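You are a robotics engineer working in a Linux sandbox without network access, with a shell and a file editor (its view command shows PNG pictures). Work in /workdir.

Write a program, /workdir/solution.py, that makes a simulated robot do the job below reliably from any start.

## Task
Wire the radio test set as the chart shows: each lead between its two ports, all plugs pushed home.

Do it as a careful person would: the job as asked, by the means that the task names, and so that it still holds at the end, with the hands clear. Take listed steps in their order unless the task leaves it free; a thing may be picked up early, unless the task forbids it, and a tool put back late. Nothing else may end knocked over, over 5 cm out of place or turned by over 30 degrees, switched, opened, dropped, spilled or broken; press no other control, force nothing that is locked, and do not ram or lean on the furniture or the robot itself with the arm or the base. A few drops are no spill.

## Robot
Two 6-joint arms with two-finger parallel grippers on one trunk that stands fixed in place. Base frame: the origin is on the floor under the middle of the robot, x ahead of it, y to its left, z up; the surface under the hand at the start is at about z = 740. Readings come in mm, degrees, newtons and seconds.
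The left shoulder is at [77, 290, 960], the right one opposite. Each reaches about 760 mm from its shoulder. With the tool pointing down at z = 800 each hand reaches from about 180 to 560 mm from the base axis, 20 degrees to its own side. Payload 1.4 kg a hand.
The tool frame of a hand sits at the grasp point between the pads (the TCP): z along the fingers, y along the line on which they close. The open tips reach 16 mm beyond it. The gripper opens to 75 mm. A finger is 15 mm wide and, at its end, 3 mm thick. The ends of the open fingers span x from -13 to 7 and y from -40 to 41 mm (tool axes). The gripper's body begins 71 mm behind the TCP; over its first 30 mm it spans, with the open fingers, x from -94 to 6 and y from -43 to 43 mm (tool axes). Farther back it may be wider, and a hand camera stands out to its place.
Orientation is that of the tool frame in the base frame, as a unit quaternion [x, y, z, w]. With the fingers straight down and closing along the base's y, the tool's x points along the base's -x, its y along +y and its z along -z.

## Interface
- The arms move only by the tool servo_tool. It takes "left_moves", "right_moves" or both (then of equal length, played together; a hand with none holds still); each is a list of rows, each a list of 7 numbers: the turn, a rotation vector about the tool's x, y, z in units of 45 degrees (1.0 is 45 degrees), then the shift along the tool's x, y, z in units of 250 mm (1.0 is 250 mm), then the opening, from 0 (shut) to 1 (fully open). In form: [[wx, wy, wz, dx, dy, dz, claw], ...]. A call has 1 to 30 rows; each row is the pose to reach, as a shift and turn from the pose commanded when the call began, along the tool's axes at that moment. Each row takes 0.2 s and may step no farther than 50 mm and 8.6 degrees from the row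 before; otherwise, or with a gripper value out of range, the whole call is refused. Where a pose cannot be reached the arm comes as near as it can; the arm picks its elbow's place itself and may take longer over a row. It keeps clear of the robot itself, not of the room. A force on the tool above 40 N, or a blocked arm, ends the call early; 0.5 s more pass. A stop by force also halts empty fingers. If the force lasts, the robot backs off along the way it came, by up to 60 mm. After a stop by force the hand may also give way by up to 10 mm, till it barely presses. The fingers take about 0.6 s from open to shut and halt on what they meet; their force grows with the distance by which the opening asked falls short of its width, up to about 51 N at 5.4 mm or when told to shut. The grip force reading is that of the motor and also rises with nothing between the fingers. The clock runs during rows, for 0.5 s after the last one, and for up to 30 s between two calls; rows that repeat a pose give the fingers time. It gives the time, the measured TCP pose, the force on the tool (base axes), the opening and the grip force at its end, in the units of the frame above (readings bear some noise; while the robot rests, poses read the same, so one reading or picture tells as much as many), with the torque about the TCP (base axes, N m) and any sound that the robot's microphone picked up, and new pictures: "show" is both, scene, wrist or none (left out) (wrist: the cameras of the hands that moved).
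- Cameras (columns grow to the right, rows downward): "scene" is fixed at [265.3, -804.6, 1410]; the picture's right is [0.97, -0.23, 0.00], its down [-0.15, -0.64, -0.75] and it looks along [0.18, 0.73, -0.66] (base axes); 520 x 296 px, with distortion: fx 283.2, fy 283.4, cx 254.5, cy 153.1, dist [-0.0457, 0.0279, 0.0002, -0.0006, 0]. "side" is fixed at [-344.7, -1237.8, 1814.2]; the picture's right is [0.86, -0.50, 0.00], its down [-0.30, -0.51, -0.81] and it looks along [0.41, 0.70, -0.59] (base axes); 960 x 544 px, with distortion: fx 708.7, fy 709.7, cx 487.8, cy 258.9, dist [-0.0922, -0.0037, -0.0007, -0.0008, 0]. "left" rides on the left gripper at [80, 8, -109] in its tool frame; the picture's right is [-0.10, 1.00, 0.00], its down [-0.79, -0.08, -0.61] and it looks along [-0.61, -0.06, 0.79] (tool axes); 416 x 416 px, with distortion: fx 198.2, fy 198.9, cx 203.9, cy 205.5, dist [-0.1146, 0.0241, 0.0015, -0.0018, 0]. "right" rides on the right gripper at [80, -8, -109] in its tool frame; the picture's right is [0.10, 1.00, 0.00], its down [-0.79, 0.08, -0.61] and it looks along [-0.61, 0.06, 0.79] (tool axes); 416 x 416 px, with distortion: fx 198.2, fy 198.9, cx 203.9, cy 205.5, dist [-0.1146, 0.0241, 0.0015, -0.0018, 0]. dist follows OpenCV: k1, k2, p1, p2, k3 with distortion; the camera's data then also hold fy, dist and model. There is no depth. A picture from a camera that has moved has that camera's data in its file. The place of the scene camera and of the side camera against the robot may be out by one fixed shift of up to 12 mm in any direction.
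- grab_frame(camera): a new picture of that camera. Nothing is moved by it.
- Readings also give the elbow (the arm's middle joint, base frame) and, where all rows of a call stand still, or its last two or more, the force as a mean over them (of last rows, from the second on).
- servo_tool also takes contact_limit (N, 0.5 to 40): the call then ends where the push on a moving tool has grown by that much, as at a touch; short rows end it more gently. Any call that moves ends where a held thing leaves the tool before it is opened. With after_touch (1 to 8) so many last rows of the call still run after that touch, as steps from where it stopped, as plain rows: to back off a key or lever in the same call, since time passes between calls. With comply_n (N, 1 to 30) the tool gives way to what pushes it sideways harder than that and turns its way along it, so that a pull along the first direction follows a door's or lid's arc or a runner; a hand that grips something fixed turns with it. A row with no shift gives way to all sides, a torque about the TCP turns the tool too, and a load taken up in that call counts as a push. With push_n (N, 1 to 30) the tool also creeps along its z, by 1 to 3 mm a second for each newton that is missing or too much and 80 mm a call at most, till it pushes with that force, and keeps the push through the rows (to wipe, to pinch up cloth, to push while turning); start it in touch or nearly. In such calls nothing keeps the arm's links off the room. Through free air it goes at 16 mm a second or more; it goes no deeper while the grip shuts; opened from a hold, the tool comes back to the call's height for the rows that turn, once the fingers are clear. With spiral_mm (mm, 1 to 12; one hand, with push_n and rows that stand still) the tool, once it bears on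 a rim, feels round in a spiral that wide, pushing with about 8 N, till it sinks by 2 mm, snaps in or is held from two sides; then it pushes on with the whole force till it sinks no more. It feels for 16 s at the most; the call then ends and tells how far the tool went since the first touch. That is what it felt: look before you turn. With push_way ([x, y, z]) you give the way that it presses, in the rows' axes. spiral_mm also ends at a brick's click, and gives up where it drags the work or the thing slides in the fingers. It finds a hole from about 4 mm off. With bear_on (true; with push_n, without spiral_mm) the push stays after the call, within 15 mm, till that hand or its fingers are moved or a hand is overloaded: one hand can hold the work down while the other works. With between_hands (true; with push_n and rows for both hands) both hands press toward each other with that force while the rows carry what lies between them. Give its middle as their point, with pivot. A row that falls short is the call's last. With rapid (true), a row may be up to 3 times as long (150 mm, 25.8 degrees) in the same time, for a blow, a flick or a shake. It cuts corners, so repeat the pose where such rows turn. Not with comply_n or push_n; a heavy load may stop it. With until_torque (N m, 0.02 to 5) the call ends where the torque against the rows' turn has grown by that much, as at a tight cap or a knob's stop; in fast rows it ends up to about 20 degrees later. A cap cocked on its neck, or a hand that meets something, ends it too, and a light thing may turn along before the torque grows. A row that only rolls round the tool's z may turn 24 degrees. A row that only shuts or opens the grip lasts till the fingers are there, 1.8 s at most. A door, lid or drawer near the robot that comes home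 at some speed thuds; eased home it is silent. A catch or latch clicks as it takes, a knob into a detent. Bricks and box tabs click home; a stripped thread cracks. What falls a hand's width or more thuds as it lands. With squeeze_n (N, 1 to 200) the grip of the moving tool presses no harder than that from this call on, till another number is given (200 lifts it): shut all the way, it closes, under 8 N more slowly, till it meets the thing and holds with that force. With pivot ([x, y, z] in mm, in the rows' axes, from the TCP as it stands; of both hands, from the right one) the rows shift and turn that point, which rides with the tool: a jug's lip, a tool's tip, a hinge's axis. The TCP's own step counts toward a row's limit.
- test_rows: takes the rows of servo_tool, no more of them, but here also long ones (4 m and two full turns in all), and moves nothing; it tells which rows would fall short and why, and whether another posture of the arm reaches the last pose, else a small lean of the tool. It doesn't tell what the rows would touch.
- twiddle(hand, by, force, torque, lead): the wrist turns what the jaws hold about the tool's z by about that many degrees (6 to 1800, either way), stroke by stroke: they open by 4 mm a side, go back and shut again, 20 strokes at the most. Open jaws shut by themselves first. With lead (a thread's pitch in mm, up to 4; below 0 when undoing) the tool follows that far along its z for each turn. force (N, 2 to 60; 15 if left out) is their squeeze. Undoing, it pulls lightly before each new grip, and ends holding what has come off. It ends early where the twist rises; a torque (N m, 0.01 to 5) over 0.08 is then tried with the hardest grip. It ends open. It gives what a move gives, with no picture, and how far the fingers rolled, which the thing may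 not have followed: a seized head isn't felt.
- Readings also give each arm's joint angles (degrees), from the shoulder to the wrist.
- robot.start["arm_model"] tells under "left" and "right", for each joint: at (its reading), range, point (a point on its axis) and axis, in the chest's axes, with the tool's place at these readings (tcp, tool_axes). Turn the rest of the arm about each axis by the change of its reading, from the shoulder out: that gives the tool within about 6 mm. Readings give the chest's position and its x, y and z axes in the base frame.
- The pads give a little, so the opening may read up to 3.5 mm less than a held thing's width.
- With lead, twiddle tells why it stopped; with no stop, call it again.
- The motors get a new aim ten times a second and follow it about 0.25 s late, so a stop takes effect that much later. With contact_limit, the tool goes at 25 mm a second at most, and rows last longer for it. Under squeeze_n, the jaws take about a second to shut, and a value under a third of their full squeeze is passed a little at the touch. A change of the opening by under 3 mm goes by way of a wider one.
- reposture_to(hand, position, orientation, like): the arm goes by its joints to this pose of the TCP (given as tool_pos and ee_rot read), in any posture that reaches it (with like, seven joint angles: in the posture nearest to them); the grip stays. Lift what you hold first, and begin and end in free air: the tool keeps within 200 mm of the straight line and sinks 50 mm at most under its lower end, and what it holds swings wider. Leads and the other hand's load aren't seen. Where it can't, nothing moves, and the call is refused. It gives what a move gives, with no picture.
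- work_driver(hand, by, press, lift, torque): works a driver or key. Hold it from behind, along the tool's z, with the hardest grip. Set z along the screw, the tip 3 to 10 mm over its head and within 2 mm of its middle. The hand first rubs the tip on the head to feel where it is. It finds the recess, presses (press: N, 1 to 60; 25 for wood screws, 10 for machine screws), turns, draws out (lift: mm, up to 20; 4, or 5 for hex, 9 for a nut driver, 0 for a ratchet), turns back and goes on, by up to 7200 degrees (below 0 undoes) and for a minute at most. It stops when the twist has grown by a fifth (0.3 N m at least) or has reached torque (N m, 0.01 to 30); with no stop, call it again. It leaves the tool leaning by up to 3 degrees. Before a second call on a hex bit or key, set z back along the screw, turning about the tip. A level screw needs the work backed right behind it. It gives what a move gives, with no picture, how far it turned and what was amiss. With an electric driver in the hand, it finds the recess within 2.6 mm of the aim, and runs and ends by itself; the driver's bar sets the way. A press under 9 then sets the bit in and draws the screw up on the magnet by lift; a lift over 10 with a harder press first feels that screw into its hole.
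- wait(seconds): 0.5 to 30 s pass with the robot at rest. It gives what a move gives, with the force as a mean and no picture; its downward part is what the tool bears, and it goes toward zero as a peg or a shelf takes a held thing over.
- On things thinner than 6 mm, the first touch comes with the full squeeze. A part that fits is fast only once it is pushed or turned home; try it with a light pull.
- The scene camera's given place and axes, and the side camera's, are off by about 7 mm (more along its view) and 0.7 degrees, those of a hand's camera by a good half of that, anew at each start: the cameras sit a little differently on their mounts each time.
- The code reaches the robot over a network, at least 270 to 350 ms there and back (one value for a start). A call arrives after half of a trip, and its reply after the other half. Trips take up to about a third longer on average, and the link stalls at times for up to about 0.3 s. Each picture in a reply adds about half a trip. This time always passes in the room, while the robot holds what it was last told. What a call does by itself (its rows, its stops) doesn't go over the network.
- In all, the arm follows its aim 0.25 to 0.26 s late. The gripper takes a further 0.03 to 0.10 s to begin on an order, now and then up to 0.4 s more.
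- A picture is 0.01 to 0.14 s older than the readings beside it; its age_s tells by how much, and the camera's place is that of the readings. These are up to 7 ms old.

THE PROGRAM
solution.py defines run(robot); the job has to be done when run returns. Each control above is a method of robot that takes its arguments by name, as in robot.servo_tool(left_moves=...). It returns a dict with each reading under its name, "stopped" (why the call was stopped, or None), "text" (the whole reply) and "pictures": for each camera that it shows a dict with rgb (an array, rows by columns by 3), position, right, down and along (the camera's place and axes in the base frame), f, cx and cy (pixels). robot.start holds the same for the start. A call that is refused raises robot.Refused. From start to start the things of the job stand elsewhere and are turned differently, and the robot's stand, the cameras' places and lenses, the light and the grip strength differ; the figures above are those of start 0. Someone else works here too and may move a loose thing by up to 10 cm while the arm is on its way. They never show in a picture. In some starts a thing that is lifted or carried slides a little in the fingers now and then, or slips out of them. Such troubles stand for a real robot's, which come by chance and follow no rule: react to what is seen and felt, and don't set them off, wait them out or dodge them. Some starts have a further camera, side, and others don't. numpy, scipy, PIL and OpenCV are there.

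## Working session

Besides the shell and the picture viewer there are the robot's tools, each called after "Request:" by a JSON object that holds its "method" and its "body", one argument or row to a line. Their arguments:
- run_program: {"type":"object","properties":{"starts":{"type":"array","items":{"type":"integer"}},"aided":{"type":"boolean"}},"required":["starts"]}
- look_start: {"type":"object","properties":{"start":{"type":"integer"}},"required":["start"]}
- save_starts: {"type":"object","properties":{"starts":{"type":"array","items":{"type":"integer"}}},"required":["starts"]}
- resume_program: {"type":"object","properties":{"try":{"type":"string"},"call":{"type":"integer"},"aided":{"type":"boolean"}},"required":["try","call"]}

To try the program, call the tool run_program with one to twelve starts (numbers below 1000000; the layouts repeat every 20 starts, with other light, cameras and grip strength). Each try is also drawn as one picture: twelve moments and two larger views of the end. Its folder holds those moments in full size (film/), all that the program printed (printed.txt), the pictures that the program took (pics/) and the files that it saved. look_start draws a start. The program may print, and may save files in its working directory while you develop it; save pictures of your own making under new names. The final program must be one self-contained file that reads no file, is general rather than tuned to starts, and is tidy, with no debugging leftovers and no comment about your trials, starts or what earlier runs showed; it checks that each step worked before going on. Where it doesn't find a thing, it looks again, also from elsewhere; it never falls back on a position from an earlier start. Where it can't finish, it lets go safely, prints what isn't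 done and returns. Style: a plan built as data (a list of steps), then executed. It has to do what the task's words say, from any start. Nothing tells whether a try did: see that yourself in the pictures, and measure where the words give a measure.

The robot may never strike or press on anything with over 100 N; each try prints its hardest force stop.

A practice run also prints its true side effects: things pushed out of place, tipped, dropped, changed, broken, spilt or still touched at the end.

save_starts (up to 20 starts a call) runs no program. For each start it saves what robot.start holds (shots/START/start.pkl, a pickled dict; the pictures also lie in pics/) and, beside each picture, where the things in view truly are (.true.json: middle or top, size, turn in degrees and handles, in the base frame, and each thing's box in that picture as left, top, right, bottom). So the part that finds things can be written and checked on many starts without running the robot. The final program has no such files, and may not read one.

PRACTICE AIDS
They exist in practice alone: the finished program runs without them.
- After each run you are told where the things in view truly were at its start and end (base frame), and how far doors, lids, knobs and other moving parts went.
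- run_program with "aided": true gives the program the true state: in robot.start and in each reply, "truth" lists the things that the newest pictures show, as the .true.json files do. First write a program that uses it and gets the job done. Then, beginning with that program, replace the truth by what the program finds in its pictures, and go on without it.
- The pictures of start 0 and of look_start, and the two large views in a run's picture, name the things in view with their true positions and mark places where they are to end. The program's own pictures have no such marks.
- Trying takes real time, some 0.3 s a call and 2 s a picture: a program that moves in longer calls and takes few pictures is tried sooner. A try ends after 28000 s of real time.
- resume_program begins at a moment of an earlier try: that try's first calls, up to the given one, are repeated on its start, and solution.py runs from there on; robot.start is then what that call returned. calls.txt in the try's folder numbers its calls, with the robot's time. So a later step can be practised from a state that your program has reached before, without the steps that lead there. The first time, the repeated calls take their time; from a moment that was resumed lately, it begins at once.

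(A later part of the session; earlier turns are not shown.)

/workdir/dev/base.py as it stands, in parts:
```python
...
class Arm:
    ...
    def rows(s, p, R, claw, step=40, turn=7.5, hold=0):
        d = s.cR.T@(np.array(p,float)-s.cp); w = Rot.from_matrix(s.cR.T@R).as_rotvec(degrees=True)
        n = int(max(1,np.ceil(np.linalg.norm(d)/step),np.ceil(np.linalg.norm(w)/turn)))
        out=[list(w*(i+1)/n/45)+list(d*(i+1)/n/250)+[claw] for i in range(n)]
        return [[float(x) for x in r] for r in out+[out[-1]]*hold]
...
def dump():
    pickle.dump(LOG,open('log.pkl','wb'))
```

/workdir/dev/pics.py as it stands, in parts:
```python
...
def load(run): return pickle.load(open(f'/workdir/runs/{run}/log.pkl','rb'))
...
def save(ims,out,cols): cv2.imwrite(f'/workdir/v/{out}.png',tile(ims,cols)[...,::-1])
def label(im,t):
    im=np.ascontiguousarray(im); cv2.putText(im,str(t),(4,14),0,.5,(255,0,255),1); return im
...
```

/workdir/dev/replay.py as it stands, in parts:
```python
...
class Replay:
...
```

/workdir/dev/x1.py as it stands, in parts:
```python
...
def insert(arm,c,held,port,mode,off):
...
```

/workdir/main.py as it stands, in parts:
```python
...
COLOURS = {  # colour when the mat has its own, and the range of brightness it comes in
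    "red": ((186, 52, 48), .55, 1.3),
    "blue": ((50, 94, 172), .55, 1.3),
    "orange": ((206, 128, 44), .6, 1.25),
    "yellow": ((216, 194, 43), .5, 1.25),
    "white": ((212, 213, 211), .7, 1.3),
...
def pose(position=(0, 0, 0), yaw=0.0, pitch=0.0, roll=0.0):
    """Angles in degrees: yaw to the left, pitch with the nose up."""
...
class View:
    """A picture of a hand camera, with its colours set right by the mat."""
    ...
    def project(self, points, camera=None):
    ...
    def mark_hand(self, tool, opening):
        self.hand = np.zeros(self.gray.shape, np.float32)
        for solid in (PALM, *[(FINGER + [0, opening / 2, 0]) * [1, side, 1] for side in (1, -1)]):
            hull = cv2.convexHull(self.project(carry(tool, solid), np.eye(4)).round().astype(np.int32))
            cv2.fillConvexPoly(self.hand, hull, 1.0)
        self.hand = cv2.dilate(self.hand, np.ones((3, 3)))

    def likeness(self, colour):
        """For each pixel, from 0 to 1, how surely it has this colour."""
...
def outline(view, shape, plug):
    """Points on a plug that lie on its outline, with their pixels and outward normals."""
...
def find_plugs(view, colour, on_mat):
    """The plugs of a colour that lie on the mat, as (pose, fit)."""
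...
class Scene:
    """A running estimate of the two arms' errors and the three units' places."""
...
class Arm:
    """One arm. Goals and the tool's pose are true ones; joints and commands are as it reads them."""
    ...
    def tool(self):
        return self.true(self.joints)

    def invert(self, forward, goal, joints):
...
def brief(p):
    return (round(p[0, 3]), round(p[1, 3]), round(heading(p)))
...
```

View /workdir/v/a.png

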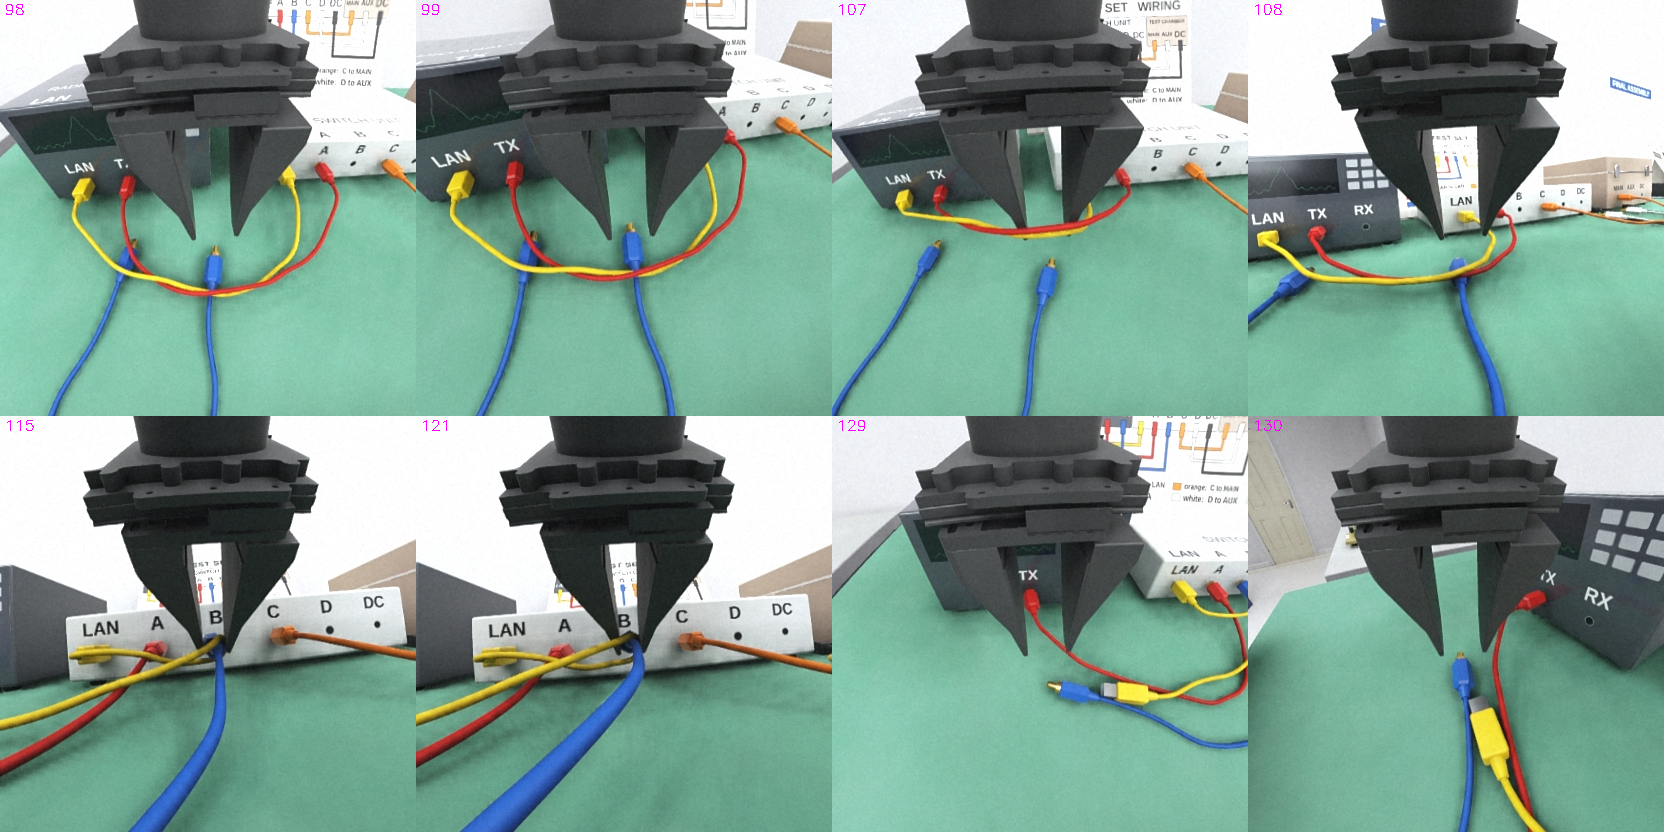

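```bash
cd /workdir && cat > dev/track.py <<'EOF'
import sys,io,contextlib,numpy as np
sys.path.insert(0,'/workdir/dev')
from replay import *
def track(run):
    m=load(f'/workdir/runs/{run}/main.py'); rb=Replay(run); rows=[]
    f=m.Arm.follow; snd=m.Arm.send
    def send(s,commands,**o):
        s.lastcmd=commands[-1].copy(); return snd(s,commands,**o)
    def follow(s,goals,rest=2,pushes=None,touch=False,**o):
        q0=s.joints.copy(); c0=s.command.copy(); fr=s.friction.copy(); q=q0
        for g in goals: q=s.invert(s.true,g,q)
        r=f(s,goals,rest,pushes,touch,**o)
        rows.append(dict(k=rb.k,side=s.side,q0=q0,c0=c0,want=q,cmd=s.lastcmd,got=s.joints.copy(),fr=fr,touch=touch,rest=rest,force=s.force,miss=s.tool[:3,3]-goals[-1][:3,3],n=len(goals)))
        return r
    m.Arm.follow=follow; m.Arm.send=send
    with contextlib.redirect_stdout(io.StringIO()):
        try: m.run(rb)
        except End as e: print(e,file=sys.stderr)
    return rows
if __name__=='__main__':
    import pickle
    for run in sys.argv[1:]: pickle.dump(track(run),open(f'/workdir/runs/{run}/track.pkl','wb'))
EOF
(python dev/track.py 013_start0 & python dev/track.py 013_start2; wait) && python - <<'EOF'
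import pickle,numpy as np
np.set_printoptions(precision=1,suppress=True,linewidth=220)
d=np.degrees
R=pickle.load(open('/workdir/runs/013_start2/track.pkl','rb'))
for r in R:
    if 27<=r['k']<=35 or 97<=r['k']<=103 or 126<=r['k']<=131: print(r['k'],r['side'][0],r['n'],'step',d(r['want']-r['q0']),'lead',d(r['cmd']-r['want']),'err',d(r['got']-r['want']),'miss',r['miss'])
for run in ('013_start0','013_start2'):
    R=pickle.load(open(f'/workdir/runs/{run}/track.pkl','rb'))
    for side in ('left','right'):
        F=[r for r in R if r['side']==side and not r['touch'] and r['rest']>=2]
        e=np.array([d(r['got']-r['want']) for r in F]); ms=np.array([r['miss'] for r in F])
        print(run,side,len(F),'rms',np.sqrt((e**2).mean(0)).round(2).tolist(),'mm',np.sqrt((ms**2).mean(0)),'fric',d(F[-1]['fr']).round(2).tolist())
EOF
python dev/pics.py 013_start0 a 19 30 41 61 76 176 180 186 269 280 304 342 crop=150,170,270,290 s=3 c=4
```

```text
27 r 10 step [  7.3  23.8 -57.4  71.3 -25.   17.5] lead [ 0.3  1.1 -0.7  1.1 -0.6  0.7] err [-0.1 -0.  -0.8  1.3  0.2  0.1] miss [ 0.4 -2.   3.8]
28 r 20 step [-79.7 -50.   46.2  -1.3  -7.9 -79.5] lead [-0.4  1.1 -0.5  0.8 -0.7 -0.7] err [-0.1  0.6  1.  -0.6 -0.4  0.1] miss [-0.2  3.5 -7.2]
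29 l 17 step [ 82.9  25.1  13.6 -49.5  47.6  98.6] lead [ 0.2  1.6 -1.   1.1  0.8  0.5] err [-0.4  0.1  0.8 -0.4  0.1 -0.3] miss [-0.2  6.6 -3.4]
30 l 4 step [-0.3  2.7  0.  -4.3 -0.2 -0.9] lead [-0.3  1.6 -0.8 -1.2 -0.8 -0.6] err [-0.1  0.2 -0.2 -1.   0.1 -0.4] miss [ 2.6 -4.2  0.7]
31 l 1 step [-0.2 -0.2  0.2  1.  -0.2  0.3] lead [-0.3 -1.1  1.2  0.9 -0.8  0.5] err [ 0.   0.   1.  -0.3  0.2 -0.3] miss [-4.1  5.3 -3.7]
32 l 3 step [-0.  -0.  -1.   0.3 -0.2  0.3] lead [-0.3 -1.5 -1.   1.  -0.9  0.6] err [ 0.  -0.2 -0.6  0.4  0.2  0.1] miss [ 2.6 -2.7  3.8]
33 l 4 step [ 0.   2.8  0.9 -3.2 -0.2  0. ] lead [-0.1  1.5  0.9 -0.9 -0.9  0.6] err [ 0.  -0.9 -0.6 -1.6  1.7  0.2] miss [11.9 -6.8 13. ]
34 l 4 step [ 0.   1.1  0.6  1.5 -1.9 -0.2] lead [ 0.3  1.5  0.9  0.9 -0.9 -0.6] err [ 0.1 -1.1 -0.4 -1.5  2.3 -0.8] miss [10.8 -4.3 13.2]
35 l 4 step [ 0.   1.3  0.4  1.3 -2.1  0.7] lead [ 0.3  1.5  0.9  0.9 -0.9  0.6] err [ 0.2 -1.3 -0.3 -1.3  2.4 -0.4] miss [10.5 -3.9 14.2]
97 r 14 step [ 54.   28.4  -8.2 -17.3   6.3  53.7] lead [ 0.3  1.  -0.7  0.9  0.6  0.7] err [-0.1 -0.4  0.1  0.   0.1  0.1] miss [ 1.2 -2.5  2.2]
98 r 14 step [-53.7 -28.7   7.2  17.8  -5.8 -53.8] lead [-0.4  1.1 -0.7  0.9 -0.6 -0.7] err [ 0.2  0.3  0.3 -0.3  0.2  0.1] miss [ 1.   1.1 -2.6]
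99 l 23 step [ 92.7  50.4 -35.  -37.   43.3  81.9] lead [ 0.4  1.2 -0.8  0.7  0.6  0.6] err [ 0.1 -0.7  1.  -0.7  0.  -0.2] miss [1.  1.6 1.6]
100 l 4 step [-0.2  2.1  0.9 -3.9 -0.5 -1.4] lead [-0.4  1.4  1.  -0.8 -0.6 -0.6] err [-0.   0.1 -0.1  0.2  0.5 -0.2] miss [-1.4  0.1  0.1]
101 l 4 step [-0.2  1.7  0.4 -2.2 -0.5  0.2] lead [-0.3  1.4  1.  -0.9 -0.7  0.6] err [ 0.1 -0.3  0.4  0.4  0.4 -0.1] miss [-1.4  2.7  0.7]
102 l 1 step [-0.1  0.4 -0.4 -0.5 -0.5  0.1] lead [-0.3  1.4 -1.  -0.9 -0.7  0.6] err [ 0.2  0.3 -0.9  0.2  0.4  0.2] miss [ 1.4 -2.6  1.9]
103 l 1 step [-0.1 -0.2  0.9 -0.3 -0.5 -0.1] lead [-0.3 -1.4  1.  -0.9 -0.7 -0.6] err [ 0.1 -0.2  0.  -1.   0.3 -0. ] miss [ 1.6 -3.8  3.8]
126 r 14 step [ 56.6  28.7  -6.7 -18.1   5.8  56.5] lead [ 0.4  1.1 -0.7  0.7  0.6  0.6] err [-0.1 -0.   0.3  0.  -0.1 -0.1] miss [-0.7 -2.7 -0.9]
127 r 11 step [19.2  1.9 11.8 -9.  45.8 67.7] lead [ 0.4  1.1 -0.7  0.7  0.6  0.6] err [ 0.3  0.1  0.1 -0.2 -0.2 -0.2] miss [-1.6  1.6 -1.4]
128 r 4 step [-1.   2.3  1.  -3.9  0.5 -0.9] lead [-0.3  1.1  0.8 -0.8  0.7 -0.7] err [-0.3 -0.3  0.5 -0.6 -0.2 -0.7] miss [-0.9  0.6  0.2]
129 r 4 step [-0.   2.6 -0.1 -2.1  0.2  0.6] lead [-0.3  1.1 -0.3 -0.7  0.7  0.5] err [-0.1  0.   0.2 -0.2 -0.1 -0.1] miss [-0.8 -0.9 -0.9]
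130 r 1 step [ 0.1  0.1 -0.2 -0.   0.1  0.3] lead [ 0.3  1.1 -0.7 -0.6  0.7  0.5] err [ 0.3  0.3 -0.6  0.2  0.2  0.3] miss [2.6 0.8 0.2]
131 r 1 step [ 0.1 -0.2  0.6 -0.3 -0.2 -0.3] lead [ 0.3 -1.1  0.7 -0.7 -0.7 -0.5] err [-0.  -0.  -0.4 -0.1  0.2  0.2] miss [2.9 1.8 1.8]
013_start0 left 96 rms [0.21, 0.28, 0.26, 0.72, 0.63, 0.29] mm [3.9 1.9 1.4] fric [0.36, 0.98, 0.74, 0.72, 0.67, 0.68]
013_start0 right 81 rms [0.16, 0.31, 0.36, 0.36, 0.25, 0.31] mm [2.  1.9 1.6] fric [0.37, 1.16, 0.77, 0.92, 0.4, 0.52]
013_start2 left 51 rms [0.14, 2.3, 4.55, 2.38, 0.22, 0.25] mm [3.1 3.2 1.8] fric [0.37, 1.22, 0.79, 0.7, 0.66, 0.58]
013_start2 right 143 rms [0.15, 0.27, 0.34, 0.41, 0.32, 0.3] mm [1.7 2.  1.6] fric [0.35, 1.22, 0.73, 0.95, 0.58, 0.58]
```

View /workdir/v/a.png

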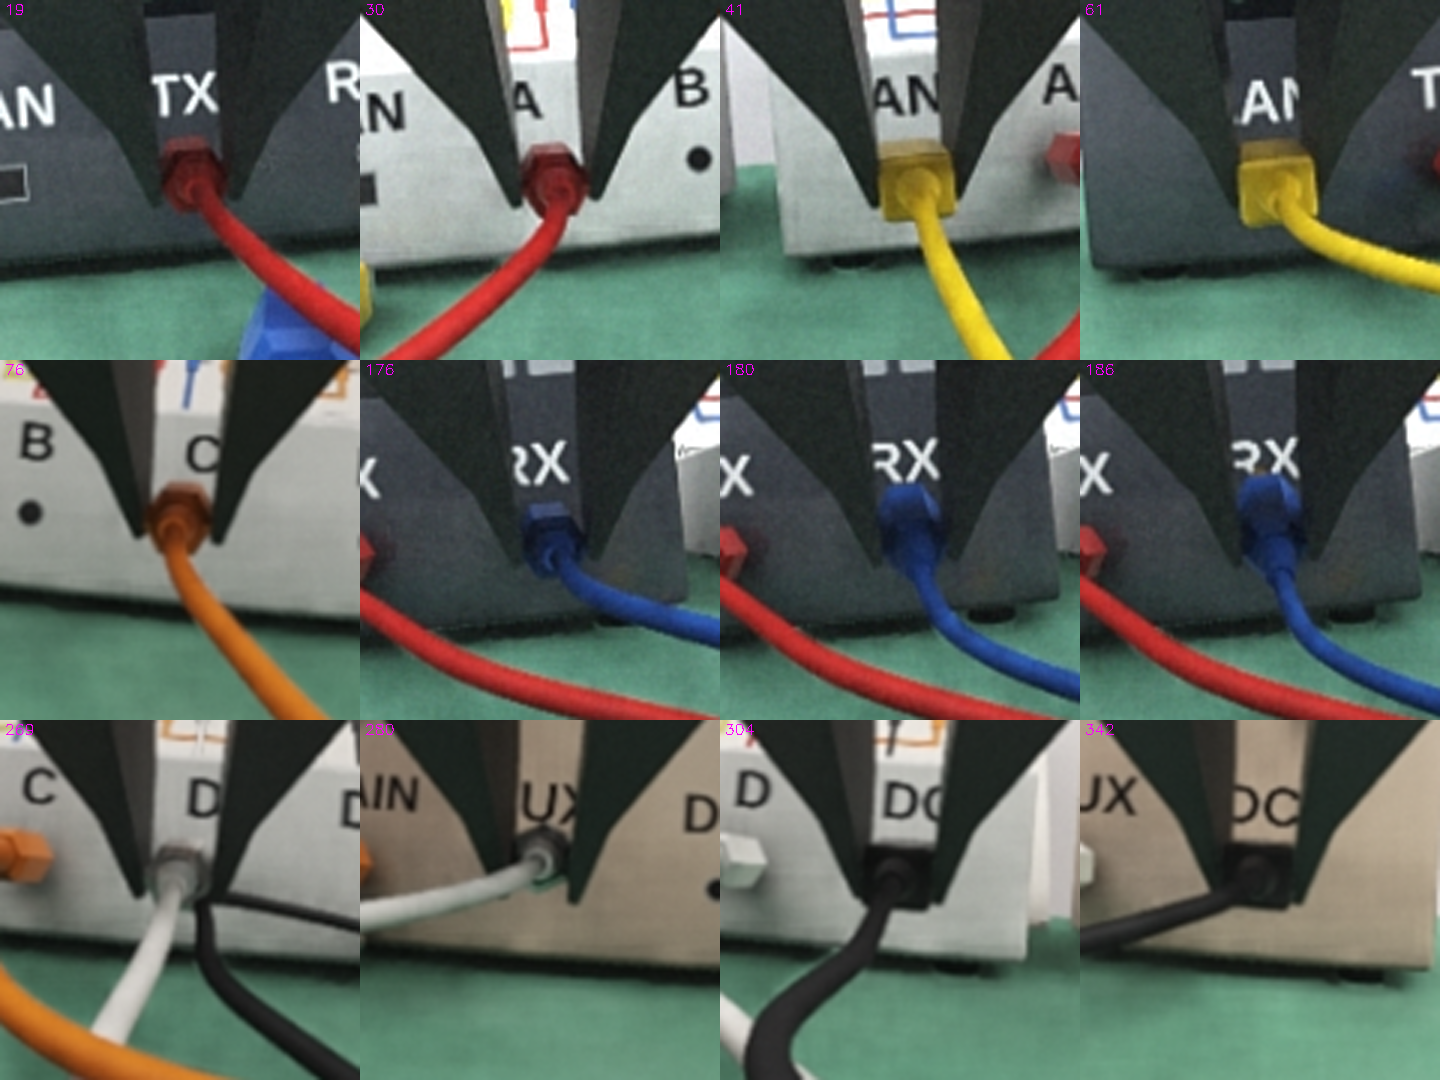

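```bash
cd /workdir && python dev/pics.py 013_start0 a 232 242 263 275 289 297 312 313 318 329 330 331 337 338 342 355 && python dev/pics.py 013_start2 b 114 126 169 180 324 332 357 367 379 380 390 398 && python - <<'EOF'
import pickle,numpy as np,sys
sys.path.insert(0,'dev')
from pics import load
np.set_printoptions(precision=1,suppress=True,linewidth=220)
d=np.degrees
print([l for l in load('013_start0')[1][295][2]['text'].split('\n') if 'reach' in l])
for run in ('013_start0','013_start2'):
  for r in pickle.load(open(f'/workdir/runs/{run}/track.pkl','rb')):
    if np.abs(d(r['got']-r['want'])).max()>2.5 and not r['touch'] and r['rest']: print(run,r['k'],r['side'][0],r['n'],'want',d(r['want']),'err',d(r['got']-r['want']),'miss',r['miss'],r['force'])
EOF
```

```text
["right hand out of reach, approached as far as the arm can: row 4 (row 4: the arm would meet the robot's body; short by 7.0 mm and 0.0 degrees)"]
013_start0 107 l 4 want [ 29.2  21.  116.2  42.8  92.6  28.3] err [-1.3  0.  -0.6 -5.   5.3 -1.4] miss [33.7 10.   0.7] [ 7.3  4.5 -5.9]
013_start2 5 l 8 want [47.4 79.9 -3.3 97.4 97.2 49.5] err [  0.  -16.3  32.1 -16.6   0.1  -0.1] miss [-17.9  17.1  -3.9] [-0.1 -0.2  0.7]
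013_start2 6 l 9 want [23.8 28.6 91.  52.6 94.3 26. ] err [-0.2 -1.2  2.6 -1.9  0.2 -0.3] miss [-3.7  3.6 -3.3] [ 2.7 -1.6 -0.1]
013_start2 116 l 24 want [ 51.6  72.8  33.7  47.7  70.1 -32.4] err [-0.3  1.1 -2.9  2.2  0.4 -0.4] miss [6.5 4.3 2.1] [-3.9  4.5  0.4]
```

View /workdir/v/a.png

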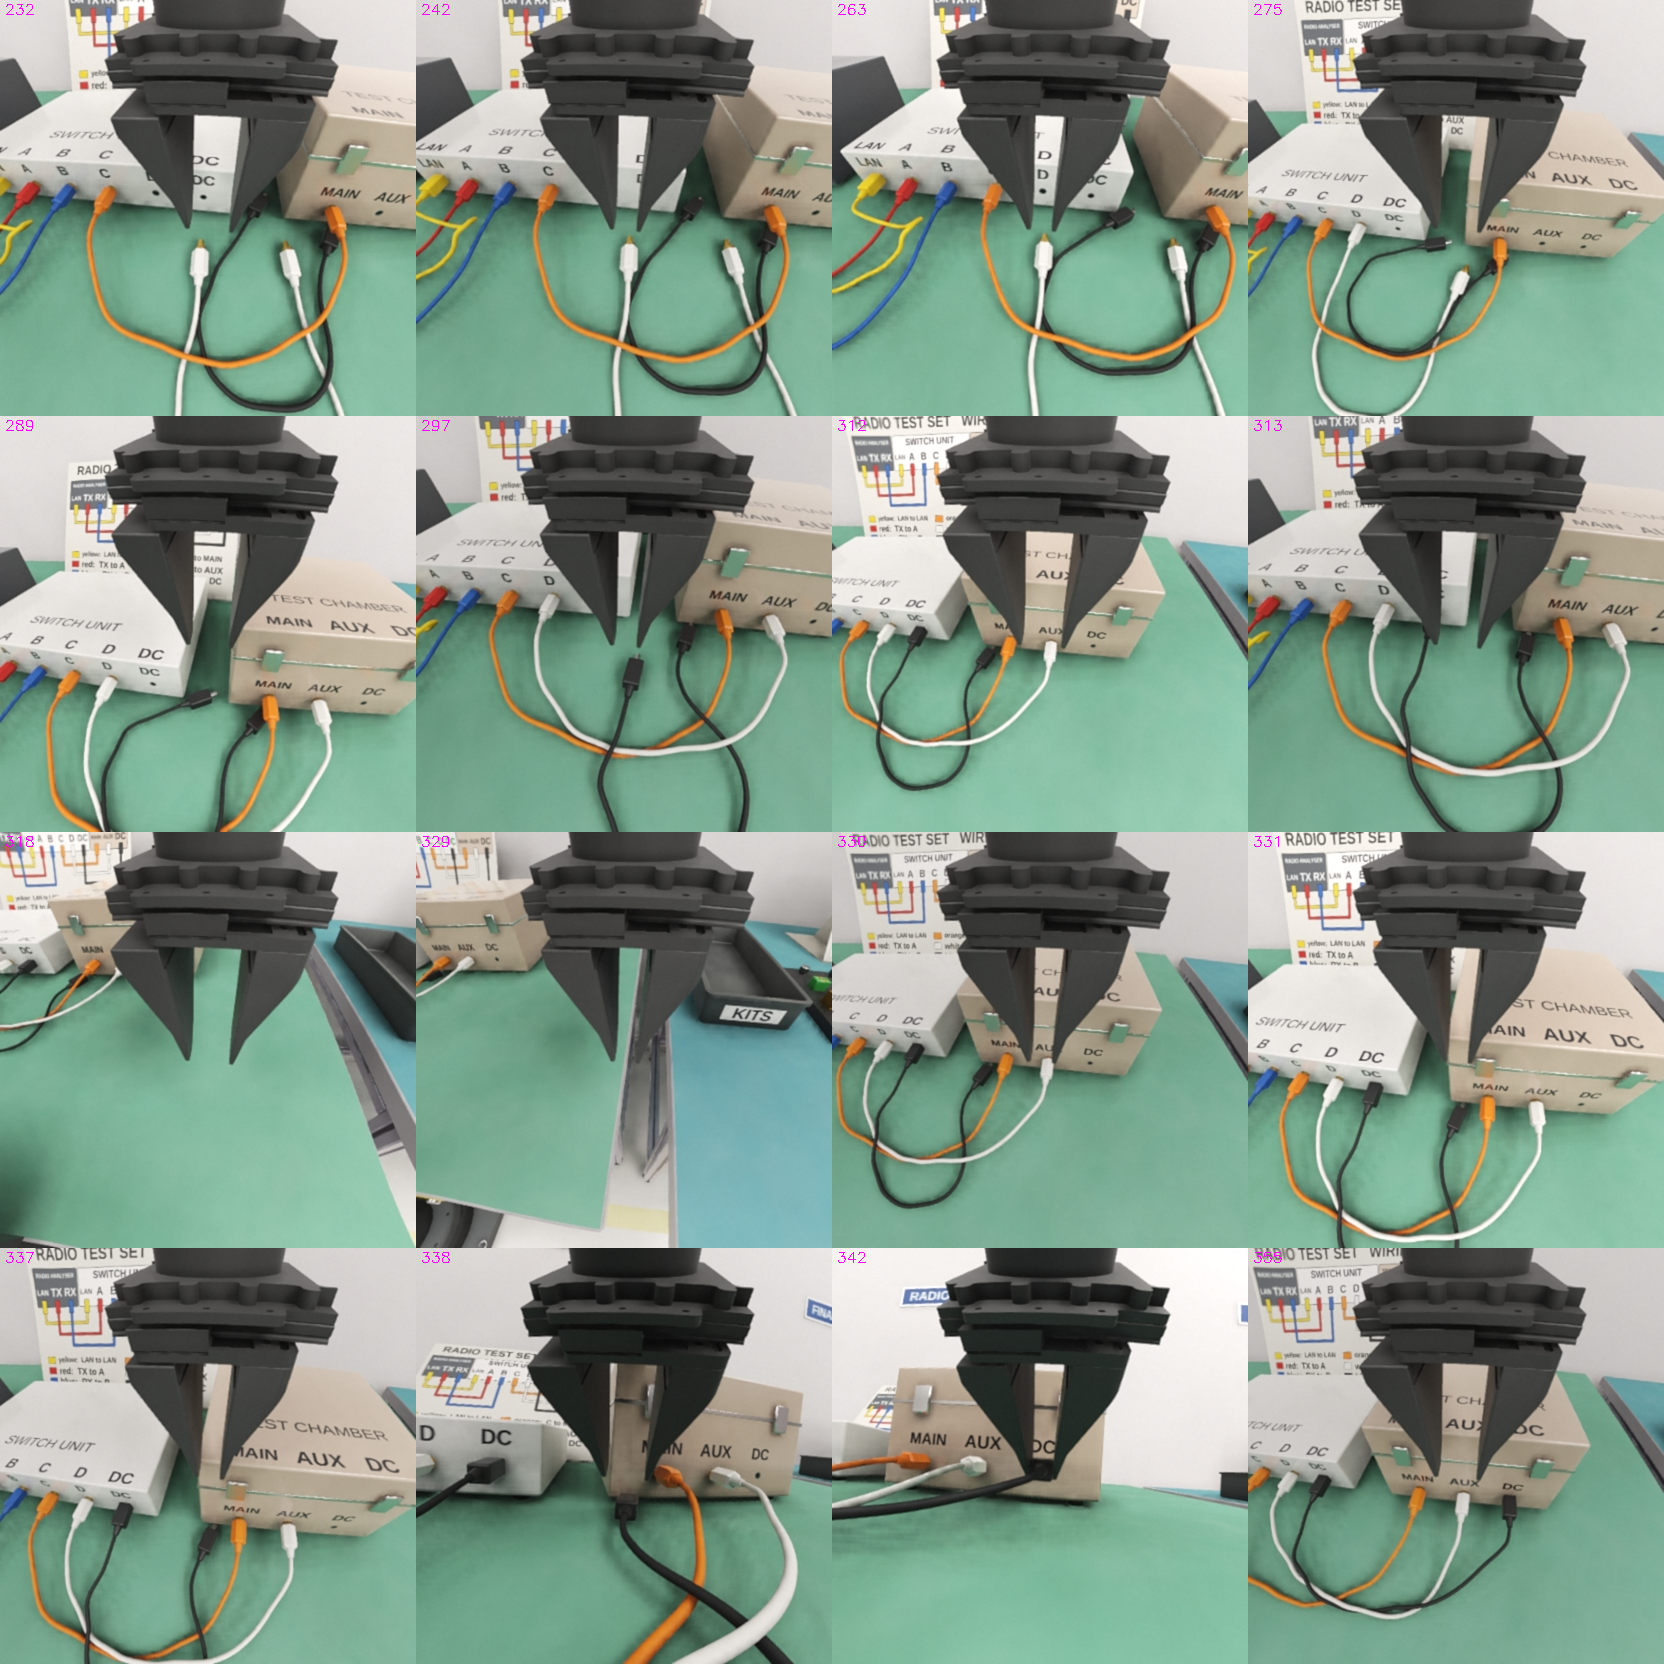

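View /workdir/v/b.png

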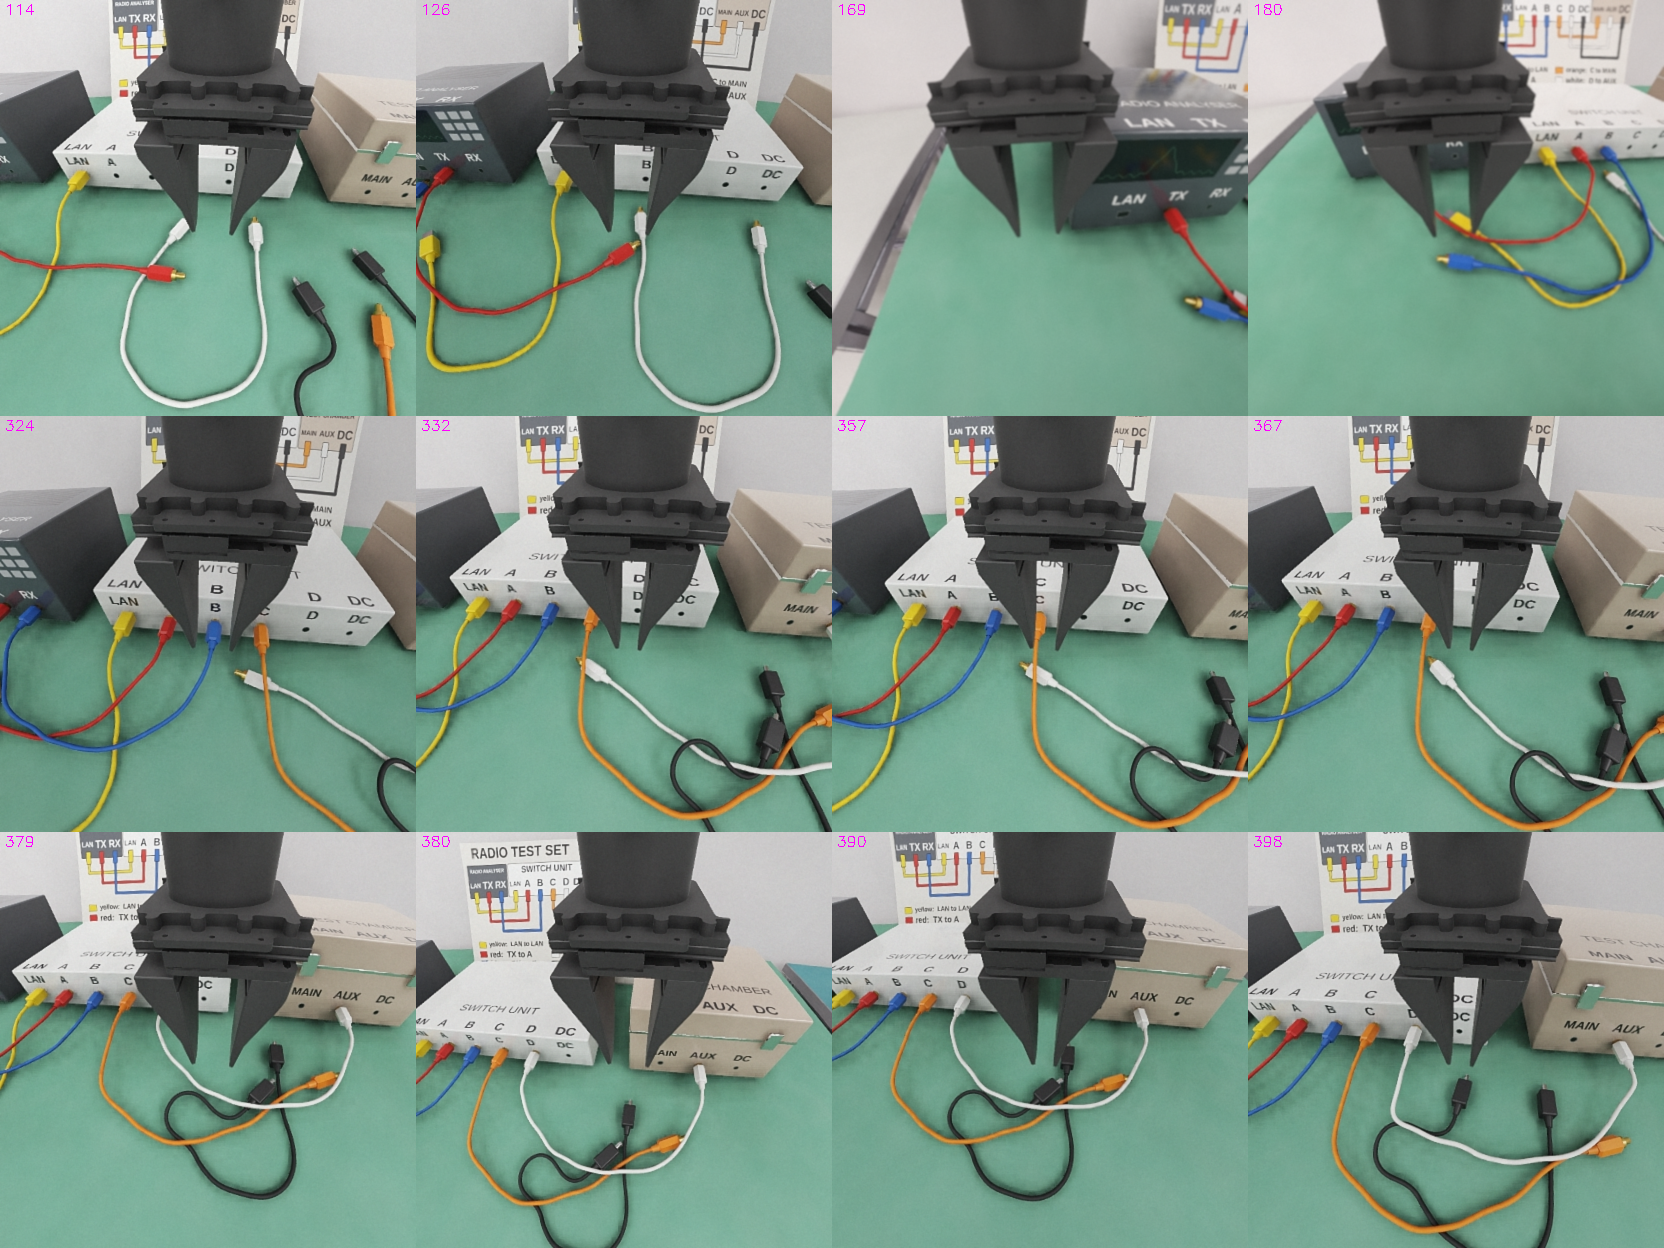

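```bash
cd /workdir && cp -r src v/src_v2 && cat > dev/views.py <<'EOF'
"""replay runs with their own code; keep every look (pose, scene, truth) and every follow"""
import sys,io,contextlib,pickle,os,numpy as np,inspect as I
sys.path.insert(0,'/workdir/dev')
from replay import *
def dump(run):
    m=load(f'/workdir/runs/{run}/main.py'); rb=Replay(run); out=[]
    look=m.Arm.look
    def new(s,*a,**k):
        v=look(s,*a,**k); fr=I.stack(0); names=[f.function for f in fr[1:5]]
        loc={}
        for f in fr[1:6]:
            for key in('colour','port','held','plug'):
                if key in f.frame.f_locals and key not in loc: loc[key]=f.frame.f_locals[key]
        pic=s.reply['pictures'][s.side]
        out.append(dict(run=run,k=rb.k,side=s.side,kind=names[0],stack=names,pic=pic,pose=v.pose.copy(),tic=s.tool_in_camera.copy(),opening=v.opening,agree=list(v.agreeing),
            state=s.scene.state.copy(),found=list(s.scene.found),plugged=set(s.scene.plugged),truth=s.reply.get('truth',[]),**loc))
        return v
    m.Arm.look=new
    with contextlib.redirect_stdout(io.StringIO()):
        try: m.run(rb)
        except End as e: print(run,e,file=sys.stderr)
        except Exception as e: print(run,repr(e),file=sys.stderr)
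    pickle.dump(out,open(f'/workdir/runs/{run}/views.pkl','wb'))
def views(run):
    p=f'/workdir/runs/{run}/views.pkl'
    if not os.path.exists(p): dump(run)
    return pickle.load(open(p,'rb'))
def make(m,d):
    sc=m.Scene(); sc.state=d['state']; sc.found=d['found']; sc.plugged=d['plugged']
    v=m.View(d['pic']); v.pose=d['pose']; v.opening=d['opening']; v.agreeing=d['agree']; v.mark_hand(d['tic'],d['opening'])
    class A: tool_in_camera=d['tic']; scene=sc; side=d['side']
    v.arm=A
    return v,sc
if __name__=='__main__':
    for r in sys.argv[1:]: dump(r)
EOF
(python dev/views.py 013_start0 & python dev/views.py 013_start2; wait); cat > /tmp/t.py <<'EOF'
import sys; sys.path.insert(0,'/workdir/dev')
from views import *; from pics import *
m=load.__globals__ and __import__('replay').load('/workdir/main.py')
ims=[]
for d in views('013_start0'):
    if d['k'] in (12,289,312,313,318,331):
        v,sc=make(m,d); im=cv2.resize(d['pic']['rgb'],None,fx=1.3,fy=1.3)
        im[cv2.resize(v.hand,None,fx=1.3,fy=1.3)>.5,2]=150
        for p,f in m.find_plugs(v,'black',sc.on_mat):
            _,px,_=m.outline(v,m.POWER,p)
            for q in px: im[int(q[1]*1.3),int(q[0]*1.3)]=(255,0,0)
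            print(d['k'],m.brief(p),round(f,2))
        ims.append(label(im[::-1,::-1],d['k']))
save(ims,'a',3)
EOF
python /tmp/t.py
```

```text
12 (450, -305, -30) 0.85
289 (456, -287, 159) 0.41
289 (476, -221, -61) 0.73
312 (459, -268, -19) 0.38
313 (453, -267, 162) 0.39
313 (535, -209, 179) 0.56
313 (549, -209, 179) 0.62
313 (598, -210, 179) 0.62
313 (623, -210, -1) 0.58
313 (623, -210, -1) 0.58
318 (249, -668, 168) 0.38
331 (460, -270, -36) 0.47
331 (472, -154, 2) 0.68
```

View /workdir/v/a.png

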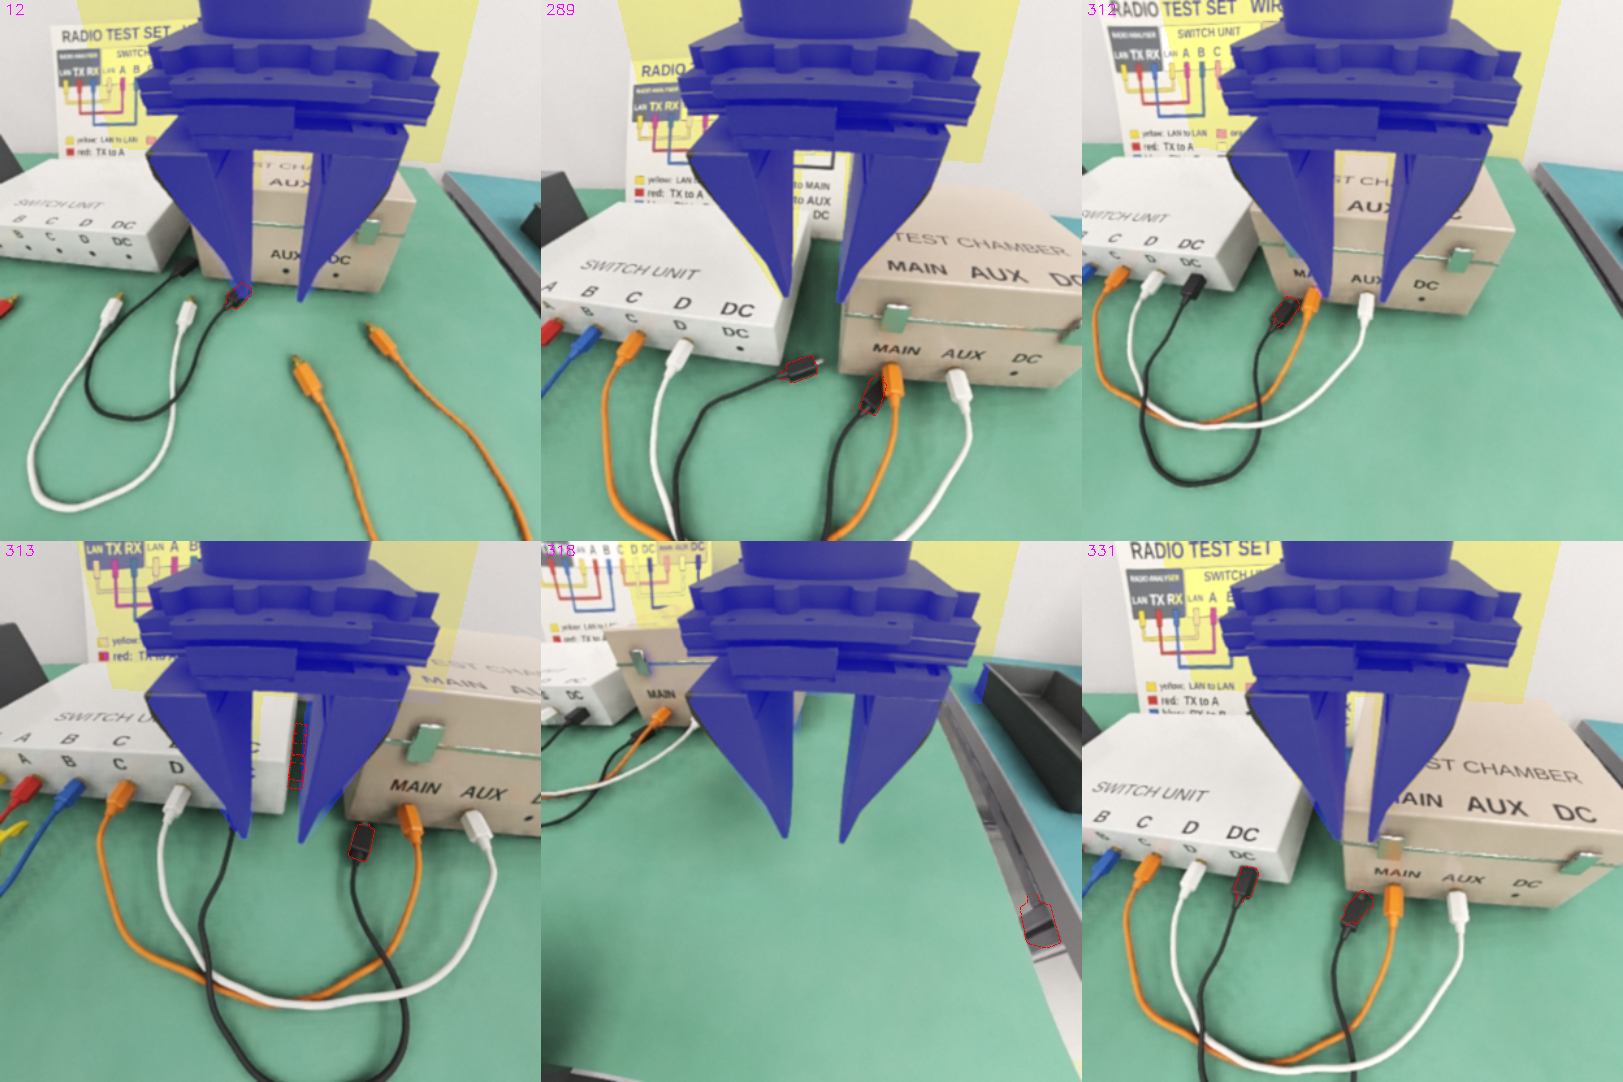

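```bash
cd /workdir && cat > /tmp/t.py <<'EOF'
import sys; sys.path.insert(0,'/workdir/dev')
from views import *; from pics import *
m=__import__('replay').load('/workdir/main.py')
D={d['k']:d for d in views('013_start0')}
v,sc=make(m,D[313])
def px(p): 
    q=v.project(np.array(p,float)).round().astype(int); return v.rgb[q[1]-1:q[1]+2,q[0]-1:q[0]+2].mean((0,1)).round()
for p in [(535,-209,747),(600,-210,747),(453,-267,754),(453,-280,740),(453,-254,740),(462,-254,740),(440,-280,740)]: print(p,px(p))
ims=[]
for dim in (.45,.25,.12):
    m.COLOURS['mat']=(m.COLOURS['mat'][0],dim,1.3)
    for k in (289,313,331,338):
        v,sc=make(m,D[k]); L=v.likeness('black')
        ims.append(label(np.repeat((L*255).astype(np.uint8)[::-1,::-1,None],3,2)[100:400],f'{k} {dim}'))
        print(dim,k,[(m.brief(p),round(f,2)) for p,f in m.find_plugs(v,'black',sc.on_mat)])
save(ims,'a',4)
EOF
python /tmp/t.py
```

```text
(535, -209, 747) [34. 52. 42.]
(600, -210, 747) [30. 43. 35.]
(453, -267, 754) [41. 40. 39.]
(453, -280, 740) [55. 84. 69.]
(453, -254, 740) [41. 66. 54.]
(462, -254, 740) [46. 74. 61.]
(440, -280, 740) [ 79. 119. 100.]
0.45 289 [((456, -287, 159), 0.41), ((476, -221, -61), 0.73)]
0.45 313 [((453, -267, 162), 0.39), ((535, -209, 179), 0.56), ((549, -209, 179), 0.62), ((598, -210, 179), 0.62), ((623, -210, -1), 0.58), ((623, -210, -1), 0.58)]
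0.45 331 [((460, -270, -36), 0.47), ((472, -154, 2), 0.68)]
0.45 338 []
0.25 289 [((450, -286, 156), 0.36), ((476, -221, -59), 0.51)]
0.25 313 [((452, -267, 161), 0.53)]
0.25 331 [((451, -266, -18), 0.51)]
0.25 338 []
0.12 289 [((476, -221, -59), 0.5)]
0.12 313 [((453, -267, 163), 0.49)]
0.12 331 [((451, -266, -18), 0.51)]
0.12 338 []
```

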